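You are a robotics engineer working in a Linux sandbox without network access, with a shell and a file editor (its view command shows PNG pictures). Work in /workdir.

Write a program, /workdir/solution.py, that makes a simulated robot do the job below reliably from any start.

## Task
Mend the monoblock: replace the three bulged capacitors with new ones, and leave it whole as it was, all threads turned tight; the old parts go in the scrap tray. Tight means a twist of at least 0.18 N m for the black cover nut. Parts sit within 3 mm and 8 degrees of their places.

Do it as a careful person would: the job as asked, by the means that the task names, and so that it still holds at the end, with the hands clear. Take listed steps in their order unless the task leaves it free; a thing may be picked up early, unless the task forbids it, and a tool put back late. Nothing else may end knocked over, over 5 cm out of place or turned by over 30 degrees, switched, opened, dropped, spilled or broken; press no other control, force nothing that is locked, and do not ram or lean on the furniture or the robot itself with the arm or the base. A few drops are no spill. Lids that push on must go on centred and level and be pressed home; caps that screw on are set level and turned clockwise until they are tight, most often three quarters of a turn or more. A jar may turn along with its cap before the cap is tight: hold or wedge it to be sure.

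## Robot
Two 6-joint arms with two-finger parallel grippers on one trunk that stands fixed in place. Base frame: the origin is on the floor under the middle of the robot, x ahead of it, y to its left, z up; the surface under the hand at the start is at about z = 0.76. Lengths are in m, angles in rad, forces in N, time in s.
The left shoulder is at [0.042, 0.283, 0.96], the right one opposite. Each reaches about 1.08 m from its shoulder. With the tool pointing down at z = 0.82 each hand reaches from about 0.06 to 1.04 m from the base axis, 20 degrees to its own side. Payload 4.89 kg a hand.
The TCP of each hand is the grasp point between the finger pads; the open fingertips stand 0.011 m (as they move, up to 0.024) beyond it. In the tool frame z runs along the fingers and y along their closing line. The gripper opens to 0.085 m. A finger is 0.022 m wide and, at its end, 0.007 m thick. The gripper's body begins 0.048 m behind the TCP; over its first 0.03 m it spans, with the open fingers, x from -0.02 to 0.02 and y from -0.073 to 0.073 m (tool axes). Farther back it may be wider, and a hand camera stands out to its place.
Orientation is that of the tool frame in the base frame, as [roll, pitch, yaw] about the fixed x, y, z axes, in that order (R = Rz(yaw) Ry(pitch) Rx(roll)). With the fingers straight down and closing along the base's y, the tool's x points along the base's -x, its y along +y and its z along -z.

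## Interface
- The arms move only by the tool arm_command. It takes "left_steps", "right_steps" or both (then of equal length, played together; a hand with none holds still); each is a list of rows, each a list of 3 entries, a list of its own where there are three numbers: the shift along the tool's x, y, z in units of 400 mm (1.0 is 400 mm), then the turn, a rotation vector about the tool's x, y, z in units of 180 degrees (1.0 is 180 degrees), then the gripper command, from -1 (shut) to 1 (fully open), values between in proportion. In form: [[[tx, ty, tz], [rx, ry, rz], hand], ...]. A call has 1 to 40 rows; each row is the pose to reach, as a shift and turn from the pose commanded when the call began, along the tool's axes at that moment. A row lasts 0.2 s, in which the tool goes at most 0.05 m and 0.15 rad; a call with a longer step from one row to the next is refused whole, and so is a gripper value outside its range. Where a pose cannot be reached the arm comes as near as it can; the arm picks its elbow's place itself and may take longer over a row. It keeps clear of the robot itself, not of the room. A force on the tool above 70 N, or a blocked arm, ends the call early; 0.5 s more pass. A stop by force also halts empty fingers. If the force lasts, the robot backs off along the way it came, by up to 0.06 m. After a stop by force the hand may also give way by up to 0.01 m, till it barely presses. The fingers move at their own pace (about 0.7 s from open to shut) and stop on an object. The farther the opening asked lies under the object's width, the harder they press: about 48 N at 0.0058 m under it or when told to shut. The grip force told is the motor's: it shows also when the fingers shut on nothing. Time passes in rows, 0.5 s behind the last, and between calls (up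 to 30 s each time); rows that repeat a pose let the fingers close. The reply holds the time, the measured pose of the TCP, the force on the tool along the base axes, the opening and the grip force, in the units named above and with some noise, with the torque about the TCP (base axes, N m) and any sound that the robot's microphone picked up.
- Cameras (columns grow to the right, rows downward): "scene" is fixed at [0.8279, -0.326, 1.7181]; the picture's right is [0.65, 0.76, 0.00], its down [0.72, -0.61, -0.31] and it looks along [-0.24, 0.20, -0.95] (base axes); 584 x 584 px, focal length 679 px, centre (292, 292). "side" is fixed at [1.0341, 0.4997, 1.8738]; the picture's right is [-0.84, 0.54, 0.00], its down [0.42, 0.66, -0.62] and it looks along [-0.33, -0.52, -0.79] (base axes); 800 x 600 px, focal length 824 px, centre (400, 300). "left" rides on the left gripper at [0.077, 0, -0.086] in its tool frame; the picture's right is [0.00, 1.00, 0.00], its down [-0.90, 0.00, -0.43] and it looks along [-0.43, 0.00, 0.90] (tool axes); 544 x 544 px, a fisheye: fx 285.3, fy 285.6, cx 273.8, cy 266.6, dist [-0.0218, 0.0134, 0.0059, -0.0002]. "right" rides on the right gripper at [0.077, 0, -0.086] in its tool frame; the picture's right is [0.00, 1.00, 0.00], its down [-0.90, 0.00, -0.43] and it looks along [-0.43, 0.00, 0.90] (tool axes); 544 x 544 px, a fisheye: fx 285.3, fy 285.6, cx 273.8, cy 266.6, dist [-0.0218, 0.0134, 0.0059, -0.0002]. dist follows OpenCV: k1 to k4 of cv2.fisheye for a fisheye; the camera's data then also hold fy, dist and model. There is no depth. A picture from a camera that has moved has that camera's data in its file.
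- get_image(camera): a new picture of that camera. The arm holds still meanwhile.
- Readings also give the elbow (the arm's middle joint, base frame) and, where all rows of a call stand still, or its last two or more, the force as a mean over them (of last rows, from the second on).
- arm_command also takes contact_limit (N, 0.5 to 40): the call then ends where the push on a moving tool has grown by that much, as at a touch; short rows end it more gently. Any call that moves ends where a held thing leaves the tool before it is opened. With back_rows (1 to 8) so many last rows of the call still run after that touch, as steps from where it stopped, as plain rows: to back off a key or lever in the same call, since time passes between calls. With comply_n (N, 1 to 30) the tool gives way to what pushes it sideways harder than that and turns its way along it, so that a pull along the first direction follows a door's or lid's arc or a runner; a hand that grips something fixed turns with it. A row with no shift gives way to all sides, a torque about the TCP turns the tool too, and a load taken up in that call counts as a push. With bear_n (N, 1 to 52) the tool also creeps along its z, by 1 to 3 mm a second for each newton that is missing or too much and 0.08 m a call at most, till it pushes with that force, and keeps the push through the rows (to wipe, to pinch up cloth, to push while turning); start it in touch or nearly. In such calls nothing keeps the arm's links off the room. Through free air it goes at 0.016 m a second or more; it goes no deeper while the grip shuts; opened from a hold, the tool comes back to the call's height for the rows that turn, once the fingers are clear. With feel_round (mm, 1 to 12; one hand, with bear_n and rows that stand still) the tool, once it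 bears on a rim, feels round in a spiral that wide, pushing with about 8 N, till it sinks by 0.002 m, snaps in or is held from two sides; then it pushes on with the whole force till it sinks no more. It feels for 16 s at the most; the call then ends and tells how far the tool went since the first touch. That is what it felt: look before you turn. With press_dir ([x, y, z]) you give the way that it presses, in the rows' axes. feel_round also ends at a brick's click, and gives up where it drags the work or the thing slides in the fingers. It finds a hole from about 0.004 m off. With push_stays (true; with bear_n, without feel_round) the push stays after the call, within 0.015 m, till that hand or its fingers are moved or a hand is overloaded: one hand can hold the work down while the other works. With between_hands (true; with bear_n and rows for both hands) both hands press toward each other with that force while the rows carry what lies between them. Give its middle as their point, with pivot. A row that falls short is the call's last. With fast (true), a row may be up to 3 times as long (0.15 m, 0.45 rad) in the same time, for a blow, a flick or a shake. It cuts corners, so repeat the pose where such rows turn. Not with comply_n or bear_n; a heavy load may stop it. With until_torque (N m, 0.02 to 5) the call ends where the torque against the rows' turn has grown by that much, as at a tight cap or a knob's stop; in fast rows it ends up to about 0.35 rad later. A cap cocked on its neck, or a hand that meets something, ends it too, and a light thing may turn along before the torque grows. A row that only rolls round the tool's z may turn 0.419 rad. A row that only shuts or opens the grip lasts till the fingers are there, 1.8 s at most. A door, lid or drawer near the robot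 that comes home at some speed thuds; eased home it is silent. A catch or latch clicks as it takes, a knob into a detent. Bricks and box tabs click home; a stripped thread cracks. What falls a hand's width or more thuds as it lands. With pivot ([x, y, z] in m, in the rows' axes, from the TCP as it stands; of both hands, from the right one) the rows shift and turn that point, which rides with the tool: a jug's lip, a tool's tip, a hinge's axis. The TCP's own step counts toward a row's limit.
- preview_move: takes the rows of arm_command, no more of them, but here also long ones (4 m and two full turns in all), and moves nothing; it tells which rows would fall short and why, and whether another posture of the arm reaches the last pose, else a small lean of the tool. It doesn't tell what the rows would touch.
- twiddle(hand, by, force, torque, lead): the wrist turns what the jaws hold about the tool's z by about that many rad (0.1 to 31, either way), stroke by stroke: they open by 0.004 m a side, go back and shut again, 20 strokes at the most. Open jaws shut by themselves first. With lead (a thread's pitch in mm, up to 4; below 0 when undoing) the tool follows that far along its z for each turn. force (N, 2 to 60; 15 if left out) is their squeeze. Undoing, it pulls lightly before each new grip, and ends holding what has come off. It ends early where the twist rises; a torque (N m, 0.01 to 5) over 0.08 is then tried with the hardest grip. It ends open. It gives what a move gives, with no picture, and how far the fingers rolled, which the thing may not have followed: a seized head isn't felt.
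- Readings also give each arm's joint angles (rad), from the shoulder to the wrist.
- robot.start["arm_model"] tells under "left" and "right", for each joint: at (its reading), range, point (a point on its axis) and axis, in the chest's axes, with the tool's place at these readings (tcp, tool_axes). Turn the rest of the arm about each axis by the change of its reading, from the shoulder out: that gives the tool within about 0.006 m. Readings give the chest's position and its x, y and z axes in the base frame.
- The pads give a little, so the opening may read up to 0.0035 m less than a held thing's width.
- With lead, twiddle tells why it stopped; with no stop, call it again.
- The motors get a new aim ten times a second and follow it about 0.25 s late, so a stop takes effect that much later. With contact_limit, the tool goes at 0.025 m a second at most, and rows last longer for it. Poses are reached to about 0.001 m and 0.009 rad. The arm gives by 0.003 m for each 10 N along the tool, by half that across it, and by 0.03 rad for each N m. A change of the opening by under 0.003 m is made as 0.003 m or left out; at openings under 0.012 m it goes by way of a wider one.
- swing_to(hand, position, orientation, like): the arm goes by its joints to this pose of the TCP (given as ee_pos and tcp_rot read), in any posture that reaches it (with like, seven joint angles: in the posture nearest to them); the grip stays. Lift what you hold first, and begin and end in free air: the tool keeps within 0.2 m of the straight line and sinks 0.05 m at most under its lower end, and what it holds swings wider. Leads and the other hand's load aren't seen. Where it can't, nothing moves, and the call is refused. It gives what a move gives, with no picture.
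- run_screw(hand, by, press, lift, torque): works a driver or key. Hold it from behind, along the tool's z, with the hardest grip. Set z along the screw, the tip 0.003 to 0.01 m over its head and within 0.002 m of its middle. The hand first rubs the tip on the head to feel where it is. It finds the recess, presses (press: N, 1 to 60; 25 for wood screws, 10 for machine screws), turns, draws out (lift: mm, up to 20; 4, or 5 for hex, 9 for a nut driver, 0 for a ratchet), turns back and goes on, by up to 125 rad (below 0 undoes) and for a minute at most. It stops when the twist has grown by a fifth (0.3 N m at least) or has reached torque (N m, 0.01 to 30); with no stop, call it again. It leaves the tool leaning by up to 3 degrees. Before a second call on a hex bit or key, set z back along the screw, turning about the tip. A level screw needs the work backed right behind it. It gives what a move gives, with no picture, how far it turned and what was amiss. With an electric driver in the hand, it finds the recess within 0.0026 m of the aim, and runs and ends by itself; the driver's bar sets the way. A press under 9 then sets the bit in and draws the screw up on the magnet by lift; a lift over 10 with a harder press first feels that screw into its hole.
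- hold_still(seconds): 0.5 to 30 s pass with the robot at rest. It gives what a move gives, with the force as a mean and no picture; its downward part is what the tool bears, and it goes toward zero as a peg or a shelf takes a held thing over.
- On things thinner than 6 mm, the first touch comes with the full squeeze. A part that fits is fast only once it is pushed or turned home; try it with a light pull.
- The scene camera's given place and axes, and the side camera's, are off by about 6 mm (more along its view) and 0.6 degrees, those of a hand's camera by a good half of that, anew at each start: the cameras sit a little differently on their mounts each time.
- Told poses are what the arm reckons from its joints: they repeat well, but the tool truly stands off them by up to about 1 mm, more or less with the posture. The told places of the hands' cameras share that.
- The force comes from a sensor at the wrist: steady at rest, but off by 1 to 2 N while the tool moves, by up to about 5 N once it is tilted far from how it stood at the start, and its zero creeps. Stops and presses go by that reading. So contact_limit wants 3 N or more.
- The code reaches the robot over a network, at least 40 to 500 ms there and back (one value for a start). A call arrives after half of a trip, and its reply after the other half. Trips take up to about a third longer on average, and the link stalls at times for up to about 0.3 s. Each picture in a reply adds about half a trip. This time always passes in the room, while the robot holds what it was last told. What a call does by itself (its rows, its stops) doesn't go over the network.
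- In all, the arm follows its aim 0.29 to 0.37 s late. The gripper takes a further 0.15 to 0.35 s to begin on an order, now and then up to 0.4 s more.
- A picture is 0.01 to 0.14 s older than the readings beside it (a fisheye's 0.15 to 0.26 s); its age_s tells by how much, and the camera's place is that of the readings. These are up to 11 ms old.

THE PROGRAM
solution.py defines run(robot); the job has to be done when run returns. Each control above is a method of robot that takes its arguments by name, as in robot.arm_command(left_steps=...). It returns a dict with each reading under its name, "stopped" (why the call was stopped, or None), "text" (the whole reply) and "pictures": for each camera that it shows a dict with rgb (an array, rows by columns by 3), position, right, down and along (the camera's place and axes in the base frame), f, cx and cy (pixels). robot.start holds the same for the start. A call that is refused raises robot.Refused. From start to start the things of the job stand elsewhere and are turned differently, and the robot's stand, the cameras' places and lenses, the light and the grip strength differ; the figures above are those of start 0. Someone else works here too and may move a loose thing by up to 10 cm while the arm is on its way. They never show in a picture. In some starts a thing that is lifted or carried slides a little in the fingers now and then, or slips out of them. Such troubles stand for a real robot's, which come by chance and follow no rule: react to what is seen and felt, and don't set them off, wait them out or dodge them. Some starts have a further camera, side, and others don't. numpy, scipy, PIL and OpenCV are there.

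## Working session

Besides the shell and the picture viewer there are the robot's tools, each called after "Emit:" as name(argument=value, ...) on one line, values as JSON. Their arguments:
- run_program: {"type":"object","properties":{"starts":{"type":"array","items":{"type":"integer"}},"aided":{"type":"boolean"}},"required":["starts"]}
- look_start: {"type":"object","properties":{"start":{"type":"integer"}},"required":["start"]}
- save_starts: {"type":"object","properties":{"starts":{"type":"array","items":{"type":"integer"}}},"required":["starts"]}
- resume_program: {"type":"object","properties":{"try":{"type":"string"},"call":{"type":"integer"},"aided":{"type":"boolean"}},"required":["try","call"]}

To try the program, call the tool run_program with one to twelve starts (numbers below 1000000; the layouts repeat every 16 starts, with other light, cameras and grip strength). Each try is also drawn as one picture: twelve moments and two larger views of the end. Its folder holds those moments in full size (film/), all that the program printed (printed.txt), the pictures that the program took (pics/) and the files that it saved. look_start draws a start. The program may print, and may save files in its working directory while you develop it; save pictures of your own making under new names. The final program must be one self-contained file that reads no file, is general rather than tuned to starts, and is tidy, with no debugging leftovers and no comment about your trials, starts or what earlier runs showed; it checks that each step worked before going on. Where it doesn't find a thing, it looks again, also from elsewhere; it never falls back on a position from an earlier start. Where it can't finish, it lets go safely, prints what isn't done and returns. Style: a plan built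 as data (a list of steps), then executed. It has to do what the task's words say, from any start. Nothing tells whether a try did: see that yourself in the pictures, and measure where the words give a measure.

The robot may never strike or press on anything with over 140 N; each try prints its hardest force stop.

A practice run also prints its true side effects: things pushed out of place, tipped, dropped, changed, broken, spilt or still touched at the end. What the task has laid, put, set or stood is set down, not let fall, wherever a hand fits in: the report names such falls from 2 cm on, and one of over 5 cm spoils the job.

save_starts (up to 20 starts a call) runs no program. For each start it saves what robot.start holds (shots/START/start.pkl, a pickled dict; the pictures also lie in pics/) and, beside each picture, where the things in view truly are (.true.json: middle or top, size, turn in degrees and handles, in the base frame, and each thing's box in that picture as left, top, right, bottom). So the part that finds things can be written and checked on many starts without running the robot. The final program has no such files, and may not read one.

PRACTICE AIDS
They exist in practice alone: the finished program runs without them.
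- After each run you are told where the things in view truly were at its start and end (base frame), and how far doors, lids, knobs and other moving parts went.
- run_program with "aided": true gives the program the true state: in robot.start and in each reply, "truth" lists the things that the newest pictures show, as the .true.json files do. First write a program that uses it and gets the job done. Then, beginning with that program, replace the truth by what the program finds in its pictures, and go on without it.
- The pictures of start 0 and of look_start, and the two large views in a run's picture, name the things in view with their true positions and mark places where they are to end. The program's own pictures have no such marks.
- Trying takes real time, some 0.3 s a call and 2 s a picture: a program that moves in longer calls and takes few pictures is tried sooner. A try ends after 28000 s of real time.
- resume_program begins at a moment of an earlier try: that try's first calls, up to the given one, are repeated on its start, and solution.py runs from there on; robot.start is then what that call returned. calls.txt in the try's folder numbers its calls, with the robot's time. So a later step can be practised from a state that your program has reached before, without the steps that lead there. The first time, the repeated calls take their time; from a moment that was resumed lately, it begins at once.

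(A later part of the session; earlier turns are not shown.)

```bash
cd /workdir && cat dev/c_see.py dev/d_space.py
```

```text
# ---------------------------------------------------------------- seeing

SHADES = {
    "red": lambda r, g, b: 2 * (r - g - np.abs(g - b)) / (r + 20),
    "green": lambda r, g, b: 2.5 * (g - np.maximum(r, b)) / (g + 20),
    "blue": lambda r, g, b: 2 * (b - np.maximum(r, g)) / (b + 20),
    "yellow": lambda r, g, b: 1.5 * (g - b - 3 * np.abs(0.86 * r - g)) / (g + 20),
    "teal": lambda r, g, b: 2.5 * (np.minimum(g, b) - r - np.abs(g - b)) / (g + 20),
    "pink": lambda r, g, b: (np.minimum(r - g, 0.7 * b) - 2 * np.maximum(g - b, 0)) / 50,
    "brown": lambda r, g, b: 3 * (r - g - 0.3 * np.abs(g - b)) / (r + 20),
    "wood": lambda r, g, b: np.minimum(1 - (np.abs(g - 0.7 * r) + np.maximum(b - 0.72 * g, 0)) / (0.22 * r + 2), (r - b - 12) / 30),
    "grey": lambda r, g, b: 1 - 2.4 * np.ptp([r, g, b], axis=0) / (np.max([r, g, b], axis=0) + 20),
    "black": lambda r, g, b: 1.25 - (np.ptp([r, g, b], axis=0) + 0.2 * g) / 40,
    "white": lambda r, g, b: np.min([r, g, b], axis=0) / 130 - 0.2,
}


def shade(view, name):
    """An image that is about 1 where a pixel has the named colour, and 0 or less where it has not."""
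    if name not in view.layers:
        view.layers[name] = SHADES[name](*cv2.split(view.rgb)).astype(np.float32)
    return view.layers[name]


class Prism:
    """A part of a thing's looks: a circle (one size) or rectangle (two half sizes) drawn out along z."""

    def __init__(self, colour, size, low, high=None, x=0.0, y=0.0, hole=False, count=40, sides=(0, 1, 2, 3)):
        self.colour, self.centre, self.sign = colour, vec(x, y, 0), -1 if hole else 1
        self.low, self.high = low, low if high is None else high
        self.radius = size if np.isscalar(size) else None
        if self.radius:
            self.normals = heading(np.arange(count) * 2 * np.pi / count)
            self.points = self.normals * size + self.centre
        else:
            half, points, normals = vec(size, 0), [], []
            for out in heading(np.array(sides) * QUARTER):
                along = np.cross(UP, out) * half
                n = max(4, round(count * np.abs(along).sum() / (2 * half.sum())))
                points += [out * half + along * share for share in np.linspace(-1, 1, n + 2)[1:-1]]
                normals += [out] * n
            self.points, self.normals = np.array(points) + self.centre, np.array(normals)

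    def contour(self, eye):
        """Points on the outline as it shows from the eye, and the way out of the colour at each."""
        facing = ((eye - self.points) * self.normals).sum(1) > 0
        points, ways = [], []
        for z, up in ((self.high, 1), (self.low, -1)):
            on = facing ^ (up * (eye[2] - z) > 0)
            rim, out = self.points[on] + UP * z, self.normals[on]
            way = unit(np.cross(rim - eye, np.cross(UP, out)))
            points.append(rim)
            ways.append(way * np.sign((way * (out + UP * up)).sum(1))[:, None])
        aside = (eye - self.centre) * [1, 1, 0]
        if self.radius and np.linalg.norm(aside) > 2 * self.radius:
            n = int(len(self.points) * (self.high - self.low) / (2 * np.pi * self.radius) * np.hypot(*unit(eye)[:2]))
            for side in (-1, 1):
                out = heading(bearing(aside) + side * np.arccos(self.radius / np.linalg.norm(aside)))
                points.append(self.centre + out * self.radius + UP * np.linspace(self.low, self.high, n + 2)[1:-1, None])
                ways.append(np.tile(out, (n, 1)))
        return np.vstack(points), self.sign * np.vstack(ways)


def edges(view, part, frame, width):
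    """Seeks a part's outline within width of where it should be. Rows: point, way, miss, pixel size, strength."""
    eye = carry(inverse(frame), view.eye)
    points, ways = part.contour(eye)
    pixel = np.linalg.norm(points - eye, axis=1) / view.focal[0]
    step, index = np.maximum(width, 3 * pixel) / 10, np.arange(-16, 17)
    lines = carry(frame, (points[:, None] + (step[:, None] * index)[..., None] * ways[:, None]).reshape(-1, 3))
    lines = lines.reshape(-1, len(index), 3)
    profile = view.sample(shade(view, part.colour), lines)
    usable = view.sample(view.usable, lines) > 0
    drop = -8 * ndimage.gaussian_filter1d(profile, 2.2, order=1)[:, 6:-6]
    inside = np.clip(2.5 * ndimage.gaussian_filter1d(profile, 1.5)[:, 1:-11], 0, 1)
    clear = ndimage.minimum_filter1d(usable, 9)[:, 6:-6]
    strength = np.clip(drop, 0, None) * inside * clear
    best = np.argmax(np.sqrt(strength) * (1 - 0.005 * index[6:-6] ** 2), 1)
    found = np.clip(2.5 * np.take_along_axis(strength, best[:, None], 1)[:, 0], 0, 1)
    slope = np.linalg.norm(ndimage.gaussian_filter1d(view.sample(view.rgb, lines), 2.2, 1, order=1), axis=2)[:, 6:-6]
    for _ in range(5):
        middle = np.clip(best, 1, 19)
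        around = np.take_along_axis(slope, middle[:, None] + [-1, 0, 1], 1)
        best = middle + np.argmax(around, 1) - 1
    bend = np.minimum(around @ [1, -2, 1], -1e-6)
    miss = (middle - 10 + np.clip(around @ [0.5, 0, -0.5] / bend, -1, 1)) * step
    return np.c_[points, ways, miss, pixel, found][clear[:, 10]]


def fit(views, parts, frame, slack, width=0.006, axes=None):
    """Moves a frame till the outlines of its parts lie on the pictures' edges. slack tells how far it may be off
    along and about the axes (its own if none are given). Returns it, and the share of the outlines that match."""
    stiff, moved = 1 / np.maximum(np.asarray(slack, float), 1e-6) ** 2, np.zeros(6)
    inner = np.eye(3) if axes is None else axes.T @ frame[:3, :3]
    for width in width * np.array([1, 0.8, 0.5, 0.3, 0.15, 0, 0]):
        rows = np.vstack([edges(view, part, frame, width) for view in views for part in parts] + [np.zeros((0, 9))])
        if len(rows) < 12:
            return frame, 0.0
        point, way, miss, pixel, found = rows[:, :3] @ inner.T, rows[:, 3:6] @ inner.T, *rows[:, 6:].T
        lever, move = np.c_[way, np.cross(point, way)], np.zeros(6)
        for scale in (2, 1, 0.7):
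            off = (miss - lever @ move) / (scale * np.maximum(pixel, width / 4))
            weight = found ** 2 / (1 + off ** 2) ** 2 / (2 * pixel) ** 2
            move = np.linalg.solve((lever.T * weight) @ lever + np.diag(stiff), lever.T @ (weight * miss) - stiff * moved)
        frame, moved = frame @ pose(move[:3] @ inner, spin(move[3:] @ inner)), moved + move
    return frame, float(np.mean(found * np.exp(-((miss - lever @ move) / (1.2 * pixel)) ** 2)))


class Chart:
    """A square grid over a part of the bench."""

    def __init__(self, centre, half, cell):
        self.cell, self.corner = cell, np.asarray(centre[:2]) - half
        self.shape = tuple(np.ceil(2 * np.broadcast_to(half, 2) / cell).astype(int))

    def place(self, cells, z):
        cells = np.asarray(cells)
        return np.concatenate([self.corner + cells * self.cell, np.full(cells.shape[:-1] + (1,), z)], -1)

    def plane(self, z):
        return self.place(np.moveaxis(np.indices(self.shape), 0, -1), z)

    def read(self, image, points):
        cells = np.moveaxis((points[..., :2] - self.corner) / self.cell, -1, 0)
        return ndimage.map_coordinates(image, cells, order=1, mode="nearest")

    def votes(self, views, colours, z):
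        """For each cell at that height: how many views show one of the colours there, and how many show the cell."""
        plane = self.plane(z)
        usable = np.array([view.sample(view.usable, plane) for view in views], float)
        shown = [view.sample(np.max([shade(view, c) for c in colours], 0), plane) for view in views]
        return (np.clip(2.5 * np.array(shown) - 0.5, 0, 1) * usable).sum(0), usable.sum(0)


def candidates(views, part, level, centre, reach, count=3):
    """Frames on a level, within reach of a centre, at which the pictures have a patch like that part."""
    half = np.abs(part.points - part.centre).max(0)
    cell, rim = np.clip(half[:2].min() / 7, 0.0015, 0.007), min(0.6 * half[:2].min(), 0.015)
    chart, size = Chart(centre, np.add(reach, half.max()), cell), int((np.hypot(*half[:2]) + rim) / cell) + 1
    shown, seen = chart.votes(views, [part.colour], level + (part.low + 2 * part.high) / 3)
    evidence = shown / (seen + 0.5)
    offsets = (np.moveaxis(np.indices((2 * size + 1,) * 2), 0, -1) - size) * cell
    yaws = [0.0] if part.radius else np.arange(-QUARTER, QUARTER, 1.5 * cell / half.max())
    scores = []
    for yaw in yaws:
        away = outline_distance(block(flat_pose(0, 0, 0, yaw), *half[:2], 0, rounding=part.radius or 0), offsets)
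        inside, around = away < 0, (away > cell) & (away < cell + rim)
        scores.append(cv2.filter2D(evidence, -1, inside / inside.sum() - 0.8 * around / around.sum(), borderType=cv2.BORDER_CONSTANT))
    score, turn = np.max(scores, 0), np.argmax(scores, 0)
    peaks = np.argwhere((score == ndimage.maximum_filter(score, int(2.4 * half[:2].min() / cell))) & (score > 0.08))
    peaks = sorted(map(tuple, peaks), key=lambda peak: -score[peak])[:count]
    return [flat_pose(*chart.place(peak, level), yaws[turn[peak]]) for peak in peaks]


def landmarks(view, z):
    """Distinct spots of a picture laid flat on the bench: places, rays in the camera's axes, looks."""
    chart = Chart(view.eye + view.frame[:3, 2] * 0.08, 0.26, 0.0008)
    plane = chart.plane(z)
    flat = view.sample(view.rgb.mean(2).astype(np.uint8), plane)
    mask = cv2.erode(view.sample(view.usable, plane), np.ones((9, 9), np.uint8))
    spots, looks = cv2.SIFT_create(1500, contrastThreshold=0.012).detectAndCompute(flat, mask)
    if len(spots) < 10:
        return None
    places = chart.place([spot.pt[::-1] for spot in spots], z)
    return places, unit((places - view.eye) @ view.frame[:3, :3]), looks, np.array([(s.angle, s.size) for s in spots])


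def calibrate(views, z):
    """How a hand's camera truly sits on its mount, from spots seen in several pictures, and the bench's height."""
    found = [(view, marks) for view in views if (marks := landmarks(view, z))]
    pairs = []
    for k, (one, a) in enumerate(found):
        for other, b in found[:k]:
            near = cv2.BFMatcher().knnMatch(a[2], b[2], k=2)
            i, j = np.array([(m.queryIdx, m.trainIdx) for m, n in near if m.distance < 0.8 * n.distance], int).reshape(-1, 2).T
            good = ((np.linalg.norm(a[0][i] - b[0][j], axis=1) < 0.05) & (a[3][i, 1] < 12)
                    & (np.abs(wrap(a[3][i, 0] - b[3][j, 0], 360)) < 20))
            pairs.append((one.told, other.told, a[1][i[good]], b[1][j[good]]))
    if sum(len(pair[2]) for pair in pairs) < 80:
        raise Trouble("the hand's camera shows too little to be calibrated")

    def rays(x):
        mount = pose(x[:3], spin(x[3:]))
        for one, other, a, b in pairs:
            one, other = one @ mount, other @ mount
            yield one[:3, 3], other[:3, 3] - one[:3, 3], a @ one[:3, :3].T, b @ other[:3, :3].T

    def misses(x):
        parts = [x[:3] * 100, x[3:] * 50]
        for _, base, a, b in rays(x):
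            na, nb = np.cross(base, a), np.cross(base, b)
            parts.append(285 * (na * b).sum(1) / np.sqrt((na ** 2).sum(1) + (nb ** 2).sum(1)))
        return np.concatenate(parts)

    x = least_squares(misses, np.zeros(6), loss="soft_l1", f_scale=0.5, x_scale=1e-3).x
    x = least_squares(misses, x, loss="cauchy", f_scale=0.3, x_scale=1e-3).x
    heights = []
    for eye, base, a, b in rays(x):
        normal = np.cross(a, b)
        good = (np.linalg.norm(normal, axis=1) > 0.25) & (np.abs(unit(normal) @ base) < 0.0006)
        depth = (np.cross(base, b) * normal).sum(1) / ((normal ** 2).sum(1) + 1e-12)
        heights.append((eye[2] + a[:, 2] * depth)[good])
    levels = z + np.arange(-0.02, 0.02, 0.0001)
    above = np.concatenate(heights) - levels[:, None]
    support = sum(np.exp(-((above - step) / 0.0015) ** 2).sum(1) for step in (0, BOARD_HEIGHT))
    return pose(x[:3], spin(x[3:])), levels[np.argmax(support)]


# ---------------------------------------------------------------- room to move

def block(frame, half_x, half_y, top, x=0.0, y=0.0, rounding=0.0):
    """An upright solid on the bench, given in a frame: place, heading, half sizes, corner radius, top."""
    place = carry(frame, (x, y, top))
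    return vec(place[:2], yaw_of(frame), half_x, half_y, rounding, place[2])


def outline_distance(solid, points):
    x, y, yaw, half_x, half_y, rounding, _ = solid
    dx, dy = points[..., 0] - x, points[..., 1] - y
    u = np.abs(dx * np.cos(yaw) + dy * np.sin(yaw)) - half_x + rounding
    v = np.abs(dy * np.cos(yaw) - dx * np.sin(yaw)) - half_y + rounding
    return corner_distance(u, v) - rounding


def corner_distance(u, v):
    return np.hypot(np.maximum(u, 0), np.maximum(v, 0)) + np.minimum(np.maximum(u, v), 0)


class Room:
    """What stands on the bench: the known things, and outlines of the clutter behind them at a few heights."""

    FAR = 0.03

    def __init__(self, bench, things):
        self.bench, self.things = bench, things
        self.chart, self.clutter, self.bare = None, [], []

    def solids(self, skip=()):
        return [solid for thing in self.things if thing.frame is not None and thing not in skip for solid in thing.solids()]

    def floor(self, point, skip=()):
        """The height of the highest broad surface under a point."""
        return max([self.bench] + [s[6] for s in self.solids(skip) if min(s[3:5]) > 0.014 and outline_distance(s, point) < 0])

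    def in_sight(self, view, point, skip=()):
        line = np.linspace(point + UP * 0.008, view.eye, 30)[1:]
        hidden = any(((outline_distance(s, line) < 0) & (line[:, 2] < s[6])).any() for s in self.solids(skip) if min(s[3:5]) > 0.03)
        return bool(view.sample(view.usable, point[None])[0]) and not hidden

    def map(self, views, board, caps):
        """Whatever is neither wood nor board is clutter, up to where some view sees past it."""
        self.chart = chart = Chart(board.frame[:3, 3] + [0.06, 0, 0], (0.28, 0.62), 0.002)
        cells = chart.plane(0)
        off_board = outline_distance(board.solids()[0], cells)
        behind = (off_board > 0.002) & (cells[..., 0] > board.frame[0, 3] - 0.1)
        off_caps = np.min([outline_distance(cap.solids()[0], cells) for cap in caps] + [np.ones(chart.shape)], 0)

        def distance(mask):
            return (ndimage.distance_transform_edt(~mask) - ndimage.distance_transform_edt(mask) - 0.5 + mask) * chart.cell

        def covered(colours, height):
            shown, seen = chart.votes(views, colours, self.bench + height)
            return shown < np.minimum(1.2, 0.45 * seen + 0.01)

        self.clutter = [(self.bench + top, distance(ndimage.binary_opening(
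            covered(["wood", "teal"], section) & behind & (off_caps > spare), np.ones((2, 2)))))
            for section, top, spare in ((0.009, 0.018, 0.002), (0.027, 0.033, 0.014), (0.045, 0.05, 0.02))]
        beside = (off_board > 0) & (np.abs(cells[..., 0] - board.frame[0, 3]) < 0.115)
        self.bare = [(self.bench + height, distance(ndimage.binary_opening(covered(colours, height) | ~area, np.ones((3, 3)))))
                     for colours, height, area in ((["teal", "white"], BOARD_HEIGHT, off_board < 0), (["wood"], 0, beside))]

    def gaps(self, points, radii, skip=()):
        """How far each ball is from the nearest thing, up to FAR."""
        flat, radii = points.reshape(-1, 3), np.broadcast_to(radii, points.shape[:-1]).reshape(-1)
        low = flat[:, 2] - radii
        gap = np.minimum(low - self.bench, self.FAR)
        for solid in self.solids(skip):
            k = np.flatnonzero(low < solid[6] + self.FAR)
            k = k[np.abs(flat[k, :2] - solid[:2]).max(1) < np.hypot(*solid[3:5]) + radii[k] + self.FAR]
            gap[k] = np.minimum(gap[k], corner_distance(outline_distance(solid, flat[k]), flat[k, 2] - solid[6]) - radii[k])
        for top, distance in self.clutter:
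            k = np.flatnonzero(low < top + self.FAR)
            gap[k] = np.minimum(gap[k], corner_distance(self.chart.read(distance, flat[k]), flat[k, 2] - top) - radii[k])
        return gap.reshape(points.shape[:-1])

    def clearance(self, tools, balls, skip=()):
        """The least gap of a set of balls at each tool pose."""
        return self.gaps(carry(np.asarray(tools), balls[:, :3]), balls[:, 3], skip).min(-1)

    def arm_clearance(self, chain, tools):
        joints = chain.links(chain.joints(tools)[0])[1]
        return self.gaps(joints, 0.07).min(-1)

    def leeway(self, hand, tools, opening, skip=(), lift=0.03):
        """The least gap of the gripper at each pose and on the way in; -1 where the arm cannot work there."""
        tools = np.asarray(tools).reshape(-1, 4, 4)
        way = np.stack([backed(tools, by) for by in (0, 0.012, 0.026, HOVER)] + [pose(UP * lift) @ tools])
        good = hand.chain.joints(way)[1].min(0) > 0.002
        good[good] = self.arm_clearance(hand.chain, tools[good]) > 0.004
        balls = np.vstack([finger_balls(opening), body_balls(opening) + [0, 0, 0, 0.003]])
        gap = np.full(len(tools), -1.0)
        gap[good] = self.clearance(way[:3, good], balls, skip).min(0)
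        return gap

    def free_spots(self, rim, turns, margin):
        """Frames on bare ground at which a thing with that rim has a margin to everything else."""
        outline = np.unique(np.vstack([rim * [share, share, 0] for share in (1, 0.66, 0.33, 0)]).round(4), axis=0)
        spots = []
        for level, bare in self.bare:
            places = self.chart.place(np.argwhere(bare[::5, ::5] > np.abs(outline).max(0)[:2].min() + 0.006) * 5, level)
            frames = spread([flat_pose(0, 0, 0, turn) for turn in turns], places)
            frames = frames[self.chart.read(bare, carry(frames, outline)).min(1, initial=1) > 0.006]
            for solid in self.solids():
                if solid[6] > level + 0.003:
                    frames = frames[outline_distance(solid, carry(frames, outline)).min(1, initial=1) > margin]
            spots.append(frames)
        return np.concatenate(spots)


def tip_depth(opening):
    """How far the fingertips stand beyond the TCP."""
    return np.sqrt(0.0575 ** 2 - (opening / 2 - 0.0057) ** 2) - 0.0335


def finger_balls(opening):
    half, tip = opening / 2, tip_depth(opening)
    one = np.vstack([grid(np.linspace(-0.01, 0.01, 5), [half + 0.001, half + 0.006], [tip - 0.001], [0.001]),
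                     grid([-0.0075, 0, 0.0075], [half + 0.0035], tip - np.arange(0.006, 0.037, 0.0075), [0.0035]),
                     grid([-0.004, 0.004], [half + 0.007], tip - vec(0.015, 0.024, 0.033), [0.005])])
    return np.vstack([one, one * [1, -1, 1, 1]])


def body_balls(opening):
    half, tip = opening / 2, tip_depth(opening)
    knuckle, heel = vec(half + 0.005, tip - 0.043), vec(half + 0.022, tip - 0.05)
    outer = vec(min(0.056 + 0.33 * half, 0.062), -0.064 - 0.58 * half)
    links = [(0.007, (knuckle + heel) / 2)] + [(0.007, p) for p in np.linspace(heel, outer, 5)]
    links += [(0.012, p) for p in np.linspace(knuckle, (0.0127, -0.083), 4)]
    one = np.array([(side * x, y, z, 0.0075) for x, (y, z) in links for side in (-1, 1)])
    rim = heading(np.arange(12) * np.pi / 6) * 0.03 - UP * 0.113
    camera = carry(pose((0.0825, 0, -0.101), spin([0, -0.445, 0])), grid(*[[-0.007, 0.007]] * 3))
    return np.vstack([one, one * [1, -1, 1, 1],
                      grid([0], [-0.022, 0, 0.022], [-0.07, -0.09], [0.02]),
                      np.c_[rim, np.full(12, 0.009)], grid([0], [0], [-0.14, -0.17, -0.2], [0.041]),
                      grid([-0.049, -0.035], [-0.011, 0.011], [-0.092, -0.104, -0.116], [0.0075]),
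                      np.c_[camera, np.full(8, 0.008)], [(0.048, 0, -0.12, 0.008), (0.063, 0, -0.113, 0.008)]])


def tool_balls(opening):
    return np.vstack([finger_balls(opening), body_balls(opening)])


def arm_balls(hand, tool, opening):
    """Balls in the base frame around a gripper and its wrist."""
    balls = tool_balls(opening)[::2] + [0, 0, 0, 0.003]
    joints = hand.chain.links(hand.chain.joints(tool)[0])[1]
    return np.vstack([np.c_[carry(tool, balls[:, :3]), balls[:, 3]], np.c_[joints, np.full(4, 0.06)]])


def ball_gap(a, b):
    return (cdist(a[:, :3], b[:, :3]) - a[:, 3:] - b[:, 3]).min()


def route(room, hand, goal, other_arm, margin=0.014):
    """The lowest clear way to a pose: up, across, down. Near its ends it may be as tight as they are."""
    chain, start, balls = hand.chain, hand.aim, hand.balls()
    ends = np.array([start[:3, 3], goal[:3, 3]])
    tight = np.minimum(room.clearance([start, goal], balls) - 0.001, margin)
    for level in ends[:, 2].min() + np.arange(0, 0.24, 0.012):
        a, b = (shifted(t, UP * max(0, level - t[2, 3])) for t in (start, goal))
        path, legs = [start], []
        for leg, poses in enumerate((straight(start, a, 0.03), chain.swing(a, b), straight(b, goal, 0.03))):
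            for t in poses:
                t = goal if np.allclose(t, goal) else chain.within_reach(t, 0.003)
                path += straight(path[-1], t, 0.048, 0.147) if not np.allclose(t, path[-1], atol=1e-5) else []
            path += path[-1:] if len(path) > len(legs) + 1 else []
            legs += [leg] * (len(path) - len(legs) - 1)
        if not legs:
            return [goal]
        tools, legs = map(np.array, zip(*[(t, leg) for a, b, leg in zip(path, path[1:], legs) for t in straight(a, b, 0.008, 0.05)]))
        across = (np.maximum(tight, 0) + 0.005 + 0.3 * cdist(tools[:, :2, 3], ends[:, :2])).min(1).clip(None, margin)
        if ((chain.joints(tools)[1] > 0).all() and (room.arm_clearance(chain, tools) > 0).all()
                and (room.clearance(tools, balls) >= np.choose(legs, [tight[0], across, tight[1]])).all()
                and all(ball_gap(arm_balls(hand, t, hand.opening), other_arm) > 0.004 for t in path[1:])):
            return path[1:]
    raise Trouble("there is no clear way for the arm")
```

```bash
cd /workdir && cat dev/e_things.py dev/f_skills.py
```

```text
# ---------------------------------------------------------------- things

def post(radius, top, x=0.0, y=0.0):
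    return radius, radius, top, x, y, radius


def walls(half_x, half_y, top, thick):
    return ([(thick / 2, half_y, top, side * (half_x - thick / 2)) for side in (-1, 1)]
            + [(half_x, thick / 2, top, 0.0, side * (half_y - thick / 2)) for side in (-1, 1)])


STUDS, PEGS, SOCKETS, ROW = (-0.083, 0.083), (-0.068, 0.068), (0.042, 0.0, -0.042), 0.022
CIRCUIT, LID, STUD_TOP, FOAM_TOP = 0.022, 0.076, 0.083, 0.013


class Thing:
    """A thing that stands flat; its frame is at its foot. The first of its looks is what it is sought by."""

    name, looks, shape = "", [], []
    width = grip_height = clear_height = 0.0

    def __init__(self, seat=None):
        self.frame, self.seat, self.mounted = None, seat, seat is not None

    def solids(self):
        return [block(self.frame, *solid) for solid in self.shape]

    def balls(self):
        half_x, half_y, top = self.shape[0][:3]
        size = half_x - 0.002 if self.looks[0].radius else (half_x - 0.002, half_y - 0.002)
        rim = Prism("", size, 0, count=max(12, int((half_x + half_y) / 0.003))).points
        return np.vstack([np.c_[rim + UP * z, np.full(len(rim), 0.002)] for z in np.linspace(0.002, top, int(top / 0.02) + 2)])

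    def middle(self):
        return carry(self.frame, UP * self.looks[0].high)

    def held_looks(self):
        return self.looks

    def drop(self, frame):
        self.frame, self.mounted = flat_pose(*frame[:3, 3], yaw_of(frame)), False

    def refit(self, views, frame, width=0.006):
        return fit(views, self.looks, frame, (0.01, 0.01, 0.001, 0, 0, 0.1), width)

    def search(self, views, room, centre, reach, count=3):
        """Where the pictures show such a thing: frames and matches."""
        levels = {round(z, 4) for z in (room.bench, room.bench + BOARD_HEIGHT, centre[2])}
        return [self.refit(views, seed, 0.01) for level in levels
                for seed in candidates(views, self.looks[0], level, centre, reach, count)]

    def find(self, views, room, centre=None, reach=0.13, outside=()):
        """Updates its frame from the pictures; tells whether they show it, outside the things named."""
        known = self.frame
        found = self.search(views, room, known[:3, 3] if centre is None else centre, reach)
        if known is not None:
            frame, match = self.refit(views, known)
            found.append((frame, 1.15 * match))
        rivals = [solid for other in room.things if other is not self and other.frame is not None
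                  and (other in outside or other.looks[0].colour == self.looks[0].colour) for solid in other.solids()[:1]]
        found = [(frame, match) for frame, match in found
                 if match > GOOD_MATCH and all(outline_distance(rival, frame[:3, 3]) > 0.002 for rival in rivals)]
        if found:
            self.frame = self.steadied(max(found, key=lambda one: one[1])[0], known)
        return bool(found)

    def steadied(self, frame, known):
        """The frame turned by halves to the way the thing was known to face."""
        facing = 0.0 if known is None else yaw_of(known)
        return flat_pose(*frame[:3, 3], facing + wrap(yaw_of(frame) - facing, np.pi))

    def span(self, grasp):
        return self.width

    def grasp(self, yaw, tilt):
        """A tool pose in its frame that takes it from above."""
        return backed(pose(UP * (self.grip_height + 0.006 * abs(tilt)), fingers_down(yaw, tilt)), tip_depth(self.width))

    def grasps(self):
        """The ways to take it, and what each costs."""
        ways = grid((QUARTER, -QUARTER), (0, 0.1, -0.1, 0.2, -0.2))
        return np.array([self.grasp(yaw, tilt) for yaw, tilt in ways]), 3 * np.abs(ways[:, 1])


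class Board(Thing):
    name = "job board"
    looks = [Prism("teal", (0.115, 0.37), 0, BOARD_HEIGHT, count=160)]
    shape = [(0.115, 0.37, BOARD_HEIGHT)]


class Foam(Thing):
    name = "foam strip"

    def __init__(self, half_length):
        super().__init__()
        self.looks = [Prism("pink", (0.015, half_length), 0, FOAM_TOP), Prism("pink", (0.0015, half_length), FOAM_TOP, hole=True)]
        self.shape = [(0.015, half_length, FOAM_TOP)]
        self.slots = grid([0], np.linspace(0.018 - half_length, half_length - 0.018, int(half_length / 0.01)), [FOAM_TOP])

    def berths(self):
        """Frames of a capacitor that stands with its pins in the slot."""
        return self.frame @ spread([Cap.upright(QUARTER), Cap.upright(-QUARTER)], self.slots)


class Tray(Thing):
    name = "scrap tray"
    looks = [Prism("yellow", (0.0745, 0.0475), 0, 0.025, count=80)]
    shape = [(0.075, 0.0475, 0.004)] + walls(0.075, 0.0475, 0.025, 0.004)
    floor = grid(np.arange(-0.066, 0.067, 0.002), np.arange(-0.038, 0.039, 0.002), [0.004])

    def contents(self, views):
        """The points of its floor, 2 mm apart, that something lies on."""
        points = carry(self.frame, self.floor + UP * Cap.RADIUS)
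        seen = np.array([view.sample(view.usable, points) for view in views])
        yellow = np.array([view.sample(shade(view, "yellow"), points) > 0.25 for view in views])
        return self.floor[seen.any(0) & ~(yellow & (seen > 0)).any(0)]


class Chassis(Thing):
    name = "chassis"
    looks = ([Prism("green", (0.06, 0.095), 0.03, count=80, sides=(0, 2)), Prism("black", (0.06, 0.1), 0.03, count=100, sides=(1, 3))]
             + [Prism("green", 0.017, CIRCUIT + 0.0006, x=ROW, y=y, hole=True, count=14) for y in SOCKETS])
    shape = ([(0.065, 0.1, CIRCUIT), (0.065, 0.108, 0.018), (0.016, 0.09, 0.038, -0.043)] + walls(0.065, 0.1, 0.03, 0.004)
             + [post(0.0045, STUD_TOP, y=y) for y in STUDS] + [post(0.004, 0.062, ROW, y) for y in PEGS])

    def socket(self, views, y):
        """A capacitor's seat in an empty socket, with x toward the socket's white half."""
        ways = heading(np.arange(36) * np.pi / 18)
        points = carry(self.frame, np.vstack([ways * r for r in (0.009, 0.012, 0.015)]) + (ROW, y, CIRCUIT))
        green = np.max([view.sample(shade(view, "green"), points) * view.sample(view.usable, points) for view in views], 0)
        mark = -np.clip(green, 0, 0.6).reshape(3, -1).mean(0) @ ways / len(ways)
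        if np.linalg.norm(mark) < 0.06:
            raise Trouble("the white mark of a socket is not to be seen")
        return cap_frame((ROW, y, CIRCUIT + Cap.HALF), -UP, heading(bearing(mark) - wrap(bearing(mark), QUARTER)))

    def rests(self, y):
        """Tool poses in which shut fingers bear on the bare strip beside a socket, the best lever first."""
        ways = grid((-0.004, -0.012, -0.02), np.arange(-0.06, 0.07, 0.012), np.arange(12) * np.pi / 6, (-0.35, -0.5, -0.65, 0.45, 0.65))
        ways = ways[np.abs(ways[:, 1] - y) < 0.06]
        ways = ways[np.argsort(-2 * ways[:, 0] + 0.6 * np.abs(ways[:, 1] - y) + 0.03 * np.abs(ways[:, 3]))]
        return self.frame @ np.array([pose((x, y, CIRCUIT), fingers_down(yaw, tilt)) @ pose((0.011 * np.sign(tilt), 0, -tip_depth(0)))
                                      for x, y, yaw, tilt in ways])


class Cover(Thing):
    name = "cover"
    looks = [Prism("red", (0.065, 0.1), 0, 0.046, count=80)]
    shape = [(0.065, 0.1, 0.046), (0.006, 0.04, 0.066)] + [(0.013, 0.095, 0.051, x) for x in (-0.051, 0.051)]
    width, grip_height, clear_height = 0.012, 0.051, 0.053


class Bar(Thing):
    name = "hold-down bar"
    looks = [Prism("white", (0.009, 0.076), 0, 0.005, count=80)]
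    shape = [(0.009, 0.076, 0.005), (0.004, 0.035, 0.017)]
    width, grip_height, clear_height = 0.008, 0.0072, 0.008


class Nut(Thing):
    name = "cover nut"
    looks = [Prism("black", 0.012, 0.0048, 0.014)]
    shape = [post(0.012, 0.014)]
    width, grip_height, clear_height = 0.024, 0.004, 0.007

    def grasps(self, tilts=(0.0,)):
        ways = grid(np.arange(12) * np.pi / 6, tilts)
        return np.array([self.grasp(yaw, tilt) for yaw, tilt in ways]), np.abs(ways[:, 1])


def cap_frame(place, pins, across=-UP):
    """A capacitor's frame: z along its pins, x as near as can be to across."""
    y = np.cross(pins, across)
    y = unit(y if np.linalg.norm(y) > 0.1 else np.cross(pins, [1, 0, 0]))
    return pose(place, np.stack([np.cross(y, pins), y, pins], 1))


def cap_grasp(azimuth, lean, side, along, depth):
    """A tool pose in a capacitor's frame that closes across it; at lean 0 the fingers point the way of the pins."""
    out = heading(azimuth)
    z, x = UP * np.cos(lean) + out * np.sin(lean), side * (out * np.cos(lean) - UP * np.sin(lean))
    return pose(UP * along + z * (depth - tip_depth(Cap.width)), np.stack([x, np.cross(z, x), z], 1))


class Cap(Thing):
    """A capacitor. Its frame is in the middle of its can, with z along the pins and x toward the stripe."""

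    RADIUS, HALF, PINS = 0.0125, 0.015, 0.007
    width, clear_height = 2 * RADIUS, PINS

    def __init__(self, colour, seat=None):
        super().__init__(seat)
        self.name = "new capacitor" if colour == "blue" else "bulged capacitor"
        self.looks = [Prism(colour, self.RADIUS, -self.HALF, self.HALF, count=32)]
        self.face = Prism(colour, 0.0085, -self.HALF, hole=True, count=24)
        self.tries = 0

    @classmethod
    def upright(cls, yaw):
        """Its frame where the can stands on the origin."""
        return cap_frame(UP * cls.HALF, -UP, heading(yaw))

    @classmethod
    def lying(cls, yaw, hold):
        """Its frame where it lies on the origin, rolled so that the hand that holds it is above it."""
        return cap_frame(UP * cls.RADIUS, heading(yaw)) @ flat_pose(0, 0, 0, -bearing(hold[2, :3]))

    @property
    def standing(self):
        return self.frame[2, 2] < -0.9

    def solids(self):
        upright = abs(self.frame[2, 2])
        flat = np.sqrt(max(0.0, 1 - upright ** 2))
        frame = flat_pose(*self.frame[:3, 3], float(bearing(self.frame[:3, 2])))
        top = self.HALF * upright + self.RADIUS * flat + self.PINS * max(0.0, self.frame[2, 2])
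        return [block(frame, self.HALF * flat + self.RADIUS * upright, self.RADIUS, top, rounding=self.RADIUS * upright)]

    def balls(self):
        rim = heading(np.arange(10) * np.pi / 5) * (self.RADIUS - 0.003)
        points = np.vstack([rim + UP * z for z in (-0.012, 0, 0.012)] + [UP * (self.HALF + self.PINS - 0.003)])
        return np.c_[points, np.full(len(points), 0.003)]

    def middle(self):
        return self.frame[:3, 3]

    def held_looks(self):
        return self.looks + [self.face]

    def drop(self, frame):
        self.frame, self.mounted = frame, False

    def refit(self, views, frame, width=0.006):
        return fit(views, self.looks, frame, (0.005, 0.005, 0.005, 0.3, 0.3, 0), width)

    def search(self, views, room, centre, reach, count=3):
        blob, found, tried = Prism(self.looks[0].colour, 0.0135, 0), [], []
        for seed in [s for rise in (0.016, 0.036) for s in candidates(views, blob, room.bench + rise, centre, reach, count)]:
            near = [view for view in views if room.in_sight(view, seed[:3, 3])]
            near = sorted(near, key=lambda view: np.linalg.norm(view.eye - seed[:3, 3]))[:5]
            place = fit(near, self.looks, seed, (0.01, 0.01, 0.015, 0, 0, 0), 0.012)[0][:3, 3]
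            if len(near) > 1 and 0 < place[2] - room.bench < 0.08 and all(np.linalg.norm(place - p) > 0.008 for p in tried):
                tried.append(place)
                ways = [UP] + list(heading(np.arange(4) * np.pi / 4))
                found.append(max((self.refit(near, cap_frame(place, way)) for way in ways), key=lambda one: one[1]))
        found.sort(key=lambda one: -one[1])
        return [one for k, one in enumerate(found) if all(apart(one[0], better) > 0.018 for better, _ in found[:k])]

    def steadied(self, frame, known):
        return frame

    def side_grasps(self, leans, sides, alongs, depths):
        """Ways to take it across the can, from no flatter than the gripper allows, and what each costs."""
        ways = grid(np.arange(24) * np.pi / 12, leans, sides, alongs, depths)
        grasps = np.array([cap_grasp(*way) for way in ways])
        tools = self.frame @ grasps
        cant, steep = np.abs(tools[:, 2, 1]), -tools[:, 2, 2]
        costs = 1.5 * cant + 0.3 * (1 - steep) + 15 * np.abs(ways[:, 3] - alongs[0]) + 250 * np.abs(ways[:, 4] - depths[0])
        good = (cant < 0.52) & (steep > 0.6)
        return grasps[good], costs[good]

    def top_grasps(self):
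        return self.side_grasps((0, 0.06, 0.12, 0.2), (1, -1), (0.007,), (0,))

    def slanted_grasps(self):
        """Ways to take it so that it can be stood on its pins."""
        return self.side_grasps((0.91, 0.82), (1,), (0, -0.002), (0.005, 0.004))

    def end_grasps(self):
        """Ways to take it by its two ends, above the pins."""
        ways = grid((0, 0.26, -0.26, 0.52, -0.52), (1, -1))
        frames = [pose(heading(turn) * -(0.0068 + tip_depth(2 * self.HALF)), np.stack(
            [side * np.cross(UP, heading(turn)), side * UP, heading(turn)], 1)) for turn, side in ways]
        return np.array(frames), 0.7 + np.abs(ways[:, 0])

    def grasps(self):
        """Ways to take it so that it can be laid on its side."""
        grasps, costs = self.side_grasps(QUARTER + np.arange(-4, 5) * 0.2, (1, -1), (0, 0.005, -0.005), (0.006, 0.0035, 0.0015))
        if abs(self.frame[2, 2]) > 0.3:
            return grasps, costs
        return tuple(np.concatenate(both) for both in zip((grasps, costs), self.end_grasps()))

    def span(self, grasp):
        return 2 * self.HALF if abs(grasp[2, 1]) > 0.7 else self.width

    def read_ends(self, views, room):
        """Points its frame along the pins: the other end has a bare metal disc. Levels it where it lies or stands."""
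        place, pins = self.frame[:3, 3], self.frame[:3, 2]
        views = [view for view in views if room.in_sight(view, place)]
        if abs(pins[2]) < 0.2 or abs(pins[2]) > 0.99:
            pins = unit(pins * [1, 1, 0]) if abs(pins[2]) < 0.2 else UP
            slack = (0.002, 0.002, 0.002, 0, 0, 0.1 * (pins[2] == 0))
            self.frame = fit(views, self.looks, cap_frame(place, pins), slack, 0.002, np.eye(3))[0]
        ring, evidence = heading(np.arange(24) * np.pi / 12), 0.0
        for view in views:
            eye = carry(inverse(self.frame), view.eye)
            end = UP * np.sign(eye[2]) * self.HALF
            points, square = carry(self.frame, np.vstack([ring * 0.0107, ring * 0.005]) + end), abs(unit(eye - end)[2])
            if square > 0.25 and view.sample(view.usable, points).all():
                outer, inner = np.median(view.sample(shade(view, self.looks[0].colour), points).reshape(2, -1), 1)
                evidence -= np.sign(eye[2]) * square * np.clip(outer, 0, 1) * (0.6 - inner / max(outer, 0.1))
        self.frame = cap_frame(self.frame[:3, 3], self.frame[:3, 2] * (1 if evidence >= 0 else -1))

    def read_stripe(self, views, frame):
        """The frame turned so that its x points at the white mark on the top, or None if that doesn't show."""
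        angles = np.radians(np.arange(360))
        points = carry(frame, np.vstack([heading(angles) * r for r in (0.0098, 0.0105, 0.0112)]) - UP * self.HALF)
        total, weight = np.zeros(360), np.zeros(360)
        for view in views:
            square = -unit(carry(inverse(frame), view.eye))[2]
            blue = view.sample(shade(view, "blue"), points).reshape(3, -1).mean(0)
            if square > 0.3 and np.median(blue) > 0.25:
                seen = square * view.sample(view.usable, points).reshape(3, -1).min(0)
                total, weight = total + seen * np.clip(1 - blue / np.median(blue), -0.2, 1), weight + seen
        pale, offset = total / (weight + 0.05), np.abs(wrap(angles))
        kernel = (offset < 0.45) / np.mean(offset < 0.45) - ((offset > 0.6) & (offset < 1.0)) / np.mean((offset > 0.6) & (offset < 1.0))
        score = np.array([pale @ np.roll(kernel, k) for k in range(360)]) / 360
        if score.max() < 0.4:
            return None
        offset = wrap(angles - angles[np.argmax(score)])
        mark = np.clip(2 * pale - 0.5, 0, 1) * (np.abs(offset) < 0.8)
        return frame @ flat_pose(0, 0, 0, angles[np.argmax(score)] + mark @ offset / mark.sum())


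# ---------------------------------------------------------------- handling

class Worker:
    """Both arms at the bench: going, looking, picking up and setting down."""

    def __init__(self, robot, things):
        self.link = Link(robot)
        self.hands = self.right, self.left = Hand(self.link, "right"), Hand(self.link, "left")
        self.room = Room(0.76, things)
        self.dice = np.random.default_rng(0)

    def other(self, hand):
        return self.left if hand is self.right else self.right

    def nearest(self, point):
        return min(self.hands, key=lambda hand: np.linalg.norm(point - hand.chain.base))

    def park(self, hand):
        place = pose((0.5, np.sign(hand.chain.base[1]) * 0.45, self.room.bench + 0.29), fingers_down())
        if apart(hand.aim, place) > 0.02:
            self.go(hand, place, alone=False)

    def go(self, hand, goal, alone=True):
        other = self.other(hand)
        if alone:
            self.park(other)
        if np.linalg.norm(hand.aim[:3, 3] - hand.now[:3, 3]) > 0.002 and abs(hand.push) < 3:
            hand.aim = pose(hand.now[:3, 3], hand.aim[:3, :3])
        if stopped := hand.play(route(self.room, hand, goal, arm_balls(other, other.now, other.width))):
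            raise Trouble(f"the {hand.side} arm was stopped on its way: {stopped}")

    # ---- looking

    def circle(self, hand, point, rise):
        """Pictures of a point from three sides."""
        if not hand.held:
            hand.opening = 0.085
        above = pose(point + UP * rise, fingers_down(hand.facing(point)))
        for _ in range(30):
            above = hand.chain.within_reach(above, 0.006)
            tools = [swivelled(above, above[:3, 3], turn) for turn in np.linspace(-2, 2, 11)]
            if self.room.clearance(tools, hand.balls()).min() > 0.012:
                break
            above = shifted(above, UP * 0.008)
        if abs(wrap(yaw_of(hand.aim) - yaw_of(tools[0]))) > abs(wrap(yaw_of(hand.aim) - yaw_of(tools[-1]))):
            tools.reverse()
        self.go(hand, tools[0])
        views = [hand.look()]
        for part in (tools[1:6], tools[6:]):
            hand.play(part + part[-1:])
            views.append(hand.look())
        for view in views if hand.held else []:
            view.hide_load(hand.load_balls())
        return views

    def locate(self, hand, thing, spot=None, rise=0.05, outside=()):
        """Finds a thing from close by, above a spot of it; from higher up if it is not where it was."""
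        higher = 0.0
        for _ in range(6):
            known = thing.frame
            views = self.circle(hand, thing.middle() if spot is None else carry(known, spot), rise + higher)
            if not thing.find(views, self.room, reach=0.13 + higher, outside=outside):
                higher += 0.07
            elif higher or apart(known, thing.frame) > 0.02:
                higher = 0.0
            else:
                return views
            if higher > 0.15:
                break
        raise Trouble(f"the {thing.name} is not to be seen")

    def sight(self, thing, view):
        """The thing's frame as one picture shows it; None if it is not where it is known to be."""
        frame, match = fit([view], thing.looks, thing.frame, (0.005, 0.005, 0.0001, 0, 0, 0.05), 0.006, np.eye(3))
        return frame if match > 0.6 * GOOD_MATCH and apart(frame, thing.frame) < 0.003 else None

    def check_hold(self, hand):
        """Measures how the held thing sits in the fingers. Returns the picture."""
        view, slack = hand.look(), (0.003, 0.0002, 0.0015, 0.003, 0.04, 0.003)
        frame, match = fit([view], hand.held.held_looks(), view.tool @ hand.hold, slack, 0.006, view.tool[:3, :3])
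        if match > GOOD_MATCH:
            hand.hold = inverse(view.tool) @ frame
        return view

    # ---- picking up

    def choose(self, hands, thing, grasps, costs, sequel=None):
        """The cheapest clear way to take a thing, for which the sequel finds a way on: hand, grasp, opening."""
        options = []
        spans = np.array([thing.span(grasp) for grasp in grasps])
        for rank, hand in enumerate(hands):
            for span in np.unique(spans):
                for play, cost in ((0.013, 0.0), (0.005, 0.25)):
                    k = np.flatnonzero(spans == span)
                    tools = thing.frame @ grasps[k]
                    gaps = self.room.leeway(hand, tools, span + play, [thing], thing.clear_height + 0.016)
                    prices = (costs[k] + cost + 0.5 * rank + 120 * np.maximum(0.004 - gaps, 0)
                              + 0.03 * np.abs(hand.chain.joints(tools)[0][:, 5]) + 0.1 * self.dice.random(len(k)))
                    options += [(price, hand, grasps[i], span + play) for price, i, gap in zip(prices, k, gaps) if gap > 0.0003]
        for _, hand, grasp, opening in sorted(options, key=lambda option: option[0])[:60]:
            if sequel is None or sequel(hand, grasp):
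                return hand, grasp, opening
        return None

    def hover(self, hand, thing, grasp, opening):
        """Goes before a thing and makes sure that it is still there."""
        hand.opening = opening
        self.go(hand, backed(thing.frame @ grasp, HOVER))
        if self.sight(thing, hand.look()) is None:
            raise Trouble(f"the {thing.name} is no longer where it was")

    def take_hold(self, hand, thing, grasp):
        """From hovering: goes in, gently, and shuts the fingers on the thing."""
        target, span = thing.frame @ grasp, thing.span(grasp)
        tips = UP * tip_depth(span)
        hand.settle(backed(target, HOVER), tips, 0.0012)
        blocked = hand.shift(target[:3, 2] * (HOVER - 0.022), 0.01, contact_limit=5)
        if not blocked:
            hand.settle(backed(target, 0.022), tips, 0.0006)
            blocked = hand.feel(target[:3, 2] * 0.022, 0.003)
        if blocked:
            if (target[:3, 3] - hand.now[:3, 3]) @ target[:3, 2] > 0.0025:
                raise Trouble(f"something is in the fingers' way to the {thing.name}")
            hand.shift(UP * 0.001)
        hand.unladen = hand.push
        if not hand.pinch(span):
            raise Trouble(f"the fingers did not close on the {thing.name}")
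        hand.hold = inverse(grasp)
        hand.hold[[0, 2], 3] = (inverse(hand.now) @ thing.frame)[[0, 2], 3]

    def lift(self, hand, thing, by, limit=15, step=0.004):
        """Lifts what the fingers grip; lets it back if it does not come free."""
        start, was = hand.aim, (thing.frame, thing.mounted)
        hand.held, hand.held_width, thing.frame, thing.mounted = thing, hand.width, None, False
        stopped = hand.shift(UP * by, step, contact_limit=limit)
        if stopped and not hand.heard("pop") or hand.push < hand.unladen - 8:
            hand.held, (thing.frame, thing.mounted) = None, was
            hand.slide(start, step, contact_limit=limit)
            raise Trouble(f"the {thing.name} does not come free")

    def pick(self, thing, hand, grasp, opening):
        self.hover(hand, thing, grasp, opening)
        self.take_hold(hand, thing, grasp)
        self.lift(hand, thing, thing.clear_height + 0.012)

    # ---- setting down

    def berths(self, hand, hold, opening, frames, costs, sequel=None):
        """Those of the frames at which the hand can set down a thing that it holds so, the cheapest first."""
        frames = frames[np.argsort(costs)]
        frames = frames[hand.chain.joints(frames @ inverse(hold))[1] > 0.004]
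        for batch in np.array_split(frames[:2000], min(len(frames) // 100 + 1, 20)):
            gaps = self.room.leeway(hand, pose(UP * 0.004) @ batch @ inverse(hold), opening)
            yield from (frame for frame in batch[gaps > 0.004] if sequel is None or sequel(frame))

    def bring(self, hand, frame, above):
        """Carries the held thing to above a frame. Returns a picture of what is around it."""
        self.go(hand, hand.chain.within_reach(shifted(frame @ inverse(hand.hold), UP * above), 0.002))
        view = self.check_hold(hand)
        view.hide_load(hand.load_balls())
        return view

    def lower(self, hand, frame, clear=0.0):
        """Lowers the held thing to a frame till it bears. Returns how far above the frame that was."""
        near = shifted(frame @ inverse(hand.hold), UP * (clear + 0.005))
        hand.slide(shifted(near, (hand.aim[:3, 3] - near[:3, 3]) * [0, 0, 1]))
        hand.unladen = hand.push
        if not hand.slide(near, 0.005, contact_limit=5):
            hand.settle(near, hand.hold[:3, 3])
            hand.feel(-UP * (clear + 0.013), 0.0015, 3.0)
        return hand.load_above(frame)

    def release(self, hand, frame):
        """Opens the fingers and draws them back."""
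        thing, hand.held = hand.held, None
        thing.frame = frame
        hand.relax()
        hand.grip(hand.width + 0.012)
        hand.slide(hand.chain.within_reach(backed(hand.aim, HOVER), 0.002), 0.014)

    def set_down(self, hand, frames, costs, sequel=None, base=None, clear=0.0):
        """Sets the held thing down at one of the frames, which may lie on a base. Tells whether one would do."""
        tried = []
        for frame in self.berths(hand, hand.hold, hand.width + 0.016, frames, costs, sequel):
            if len(tried) < 4 and all(apart(frame, other) > 0.015 for other in tried):
                tried.append(frame)
                view = self.bring(hand, frame, clear + 0.02)
                if base and (seen := self.sight(base, view)) is not None:
                    frame = seen @ inverse(base.frame) @ frame
                elif base:
                    known = base.frame
                    self.locate(hand, base)
                    if apart(known, base.frame) > 0.002:
                        raise Trouble(f"the {base.name} is no longer where it was")
                    self.bring(hand, frame, clear + 0.02)
                if abs(self.lower(hand, frame, clear)) < 0.004:
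                    self.release(hand, frame)
                    return True
                hand.shift(UP * 0.015)
        return False
```

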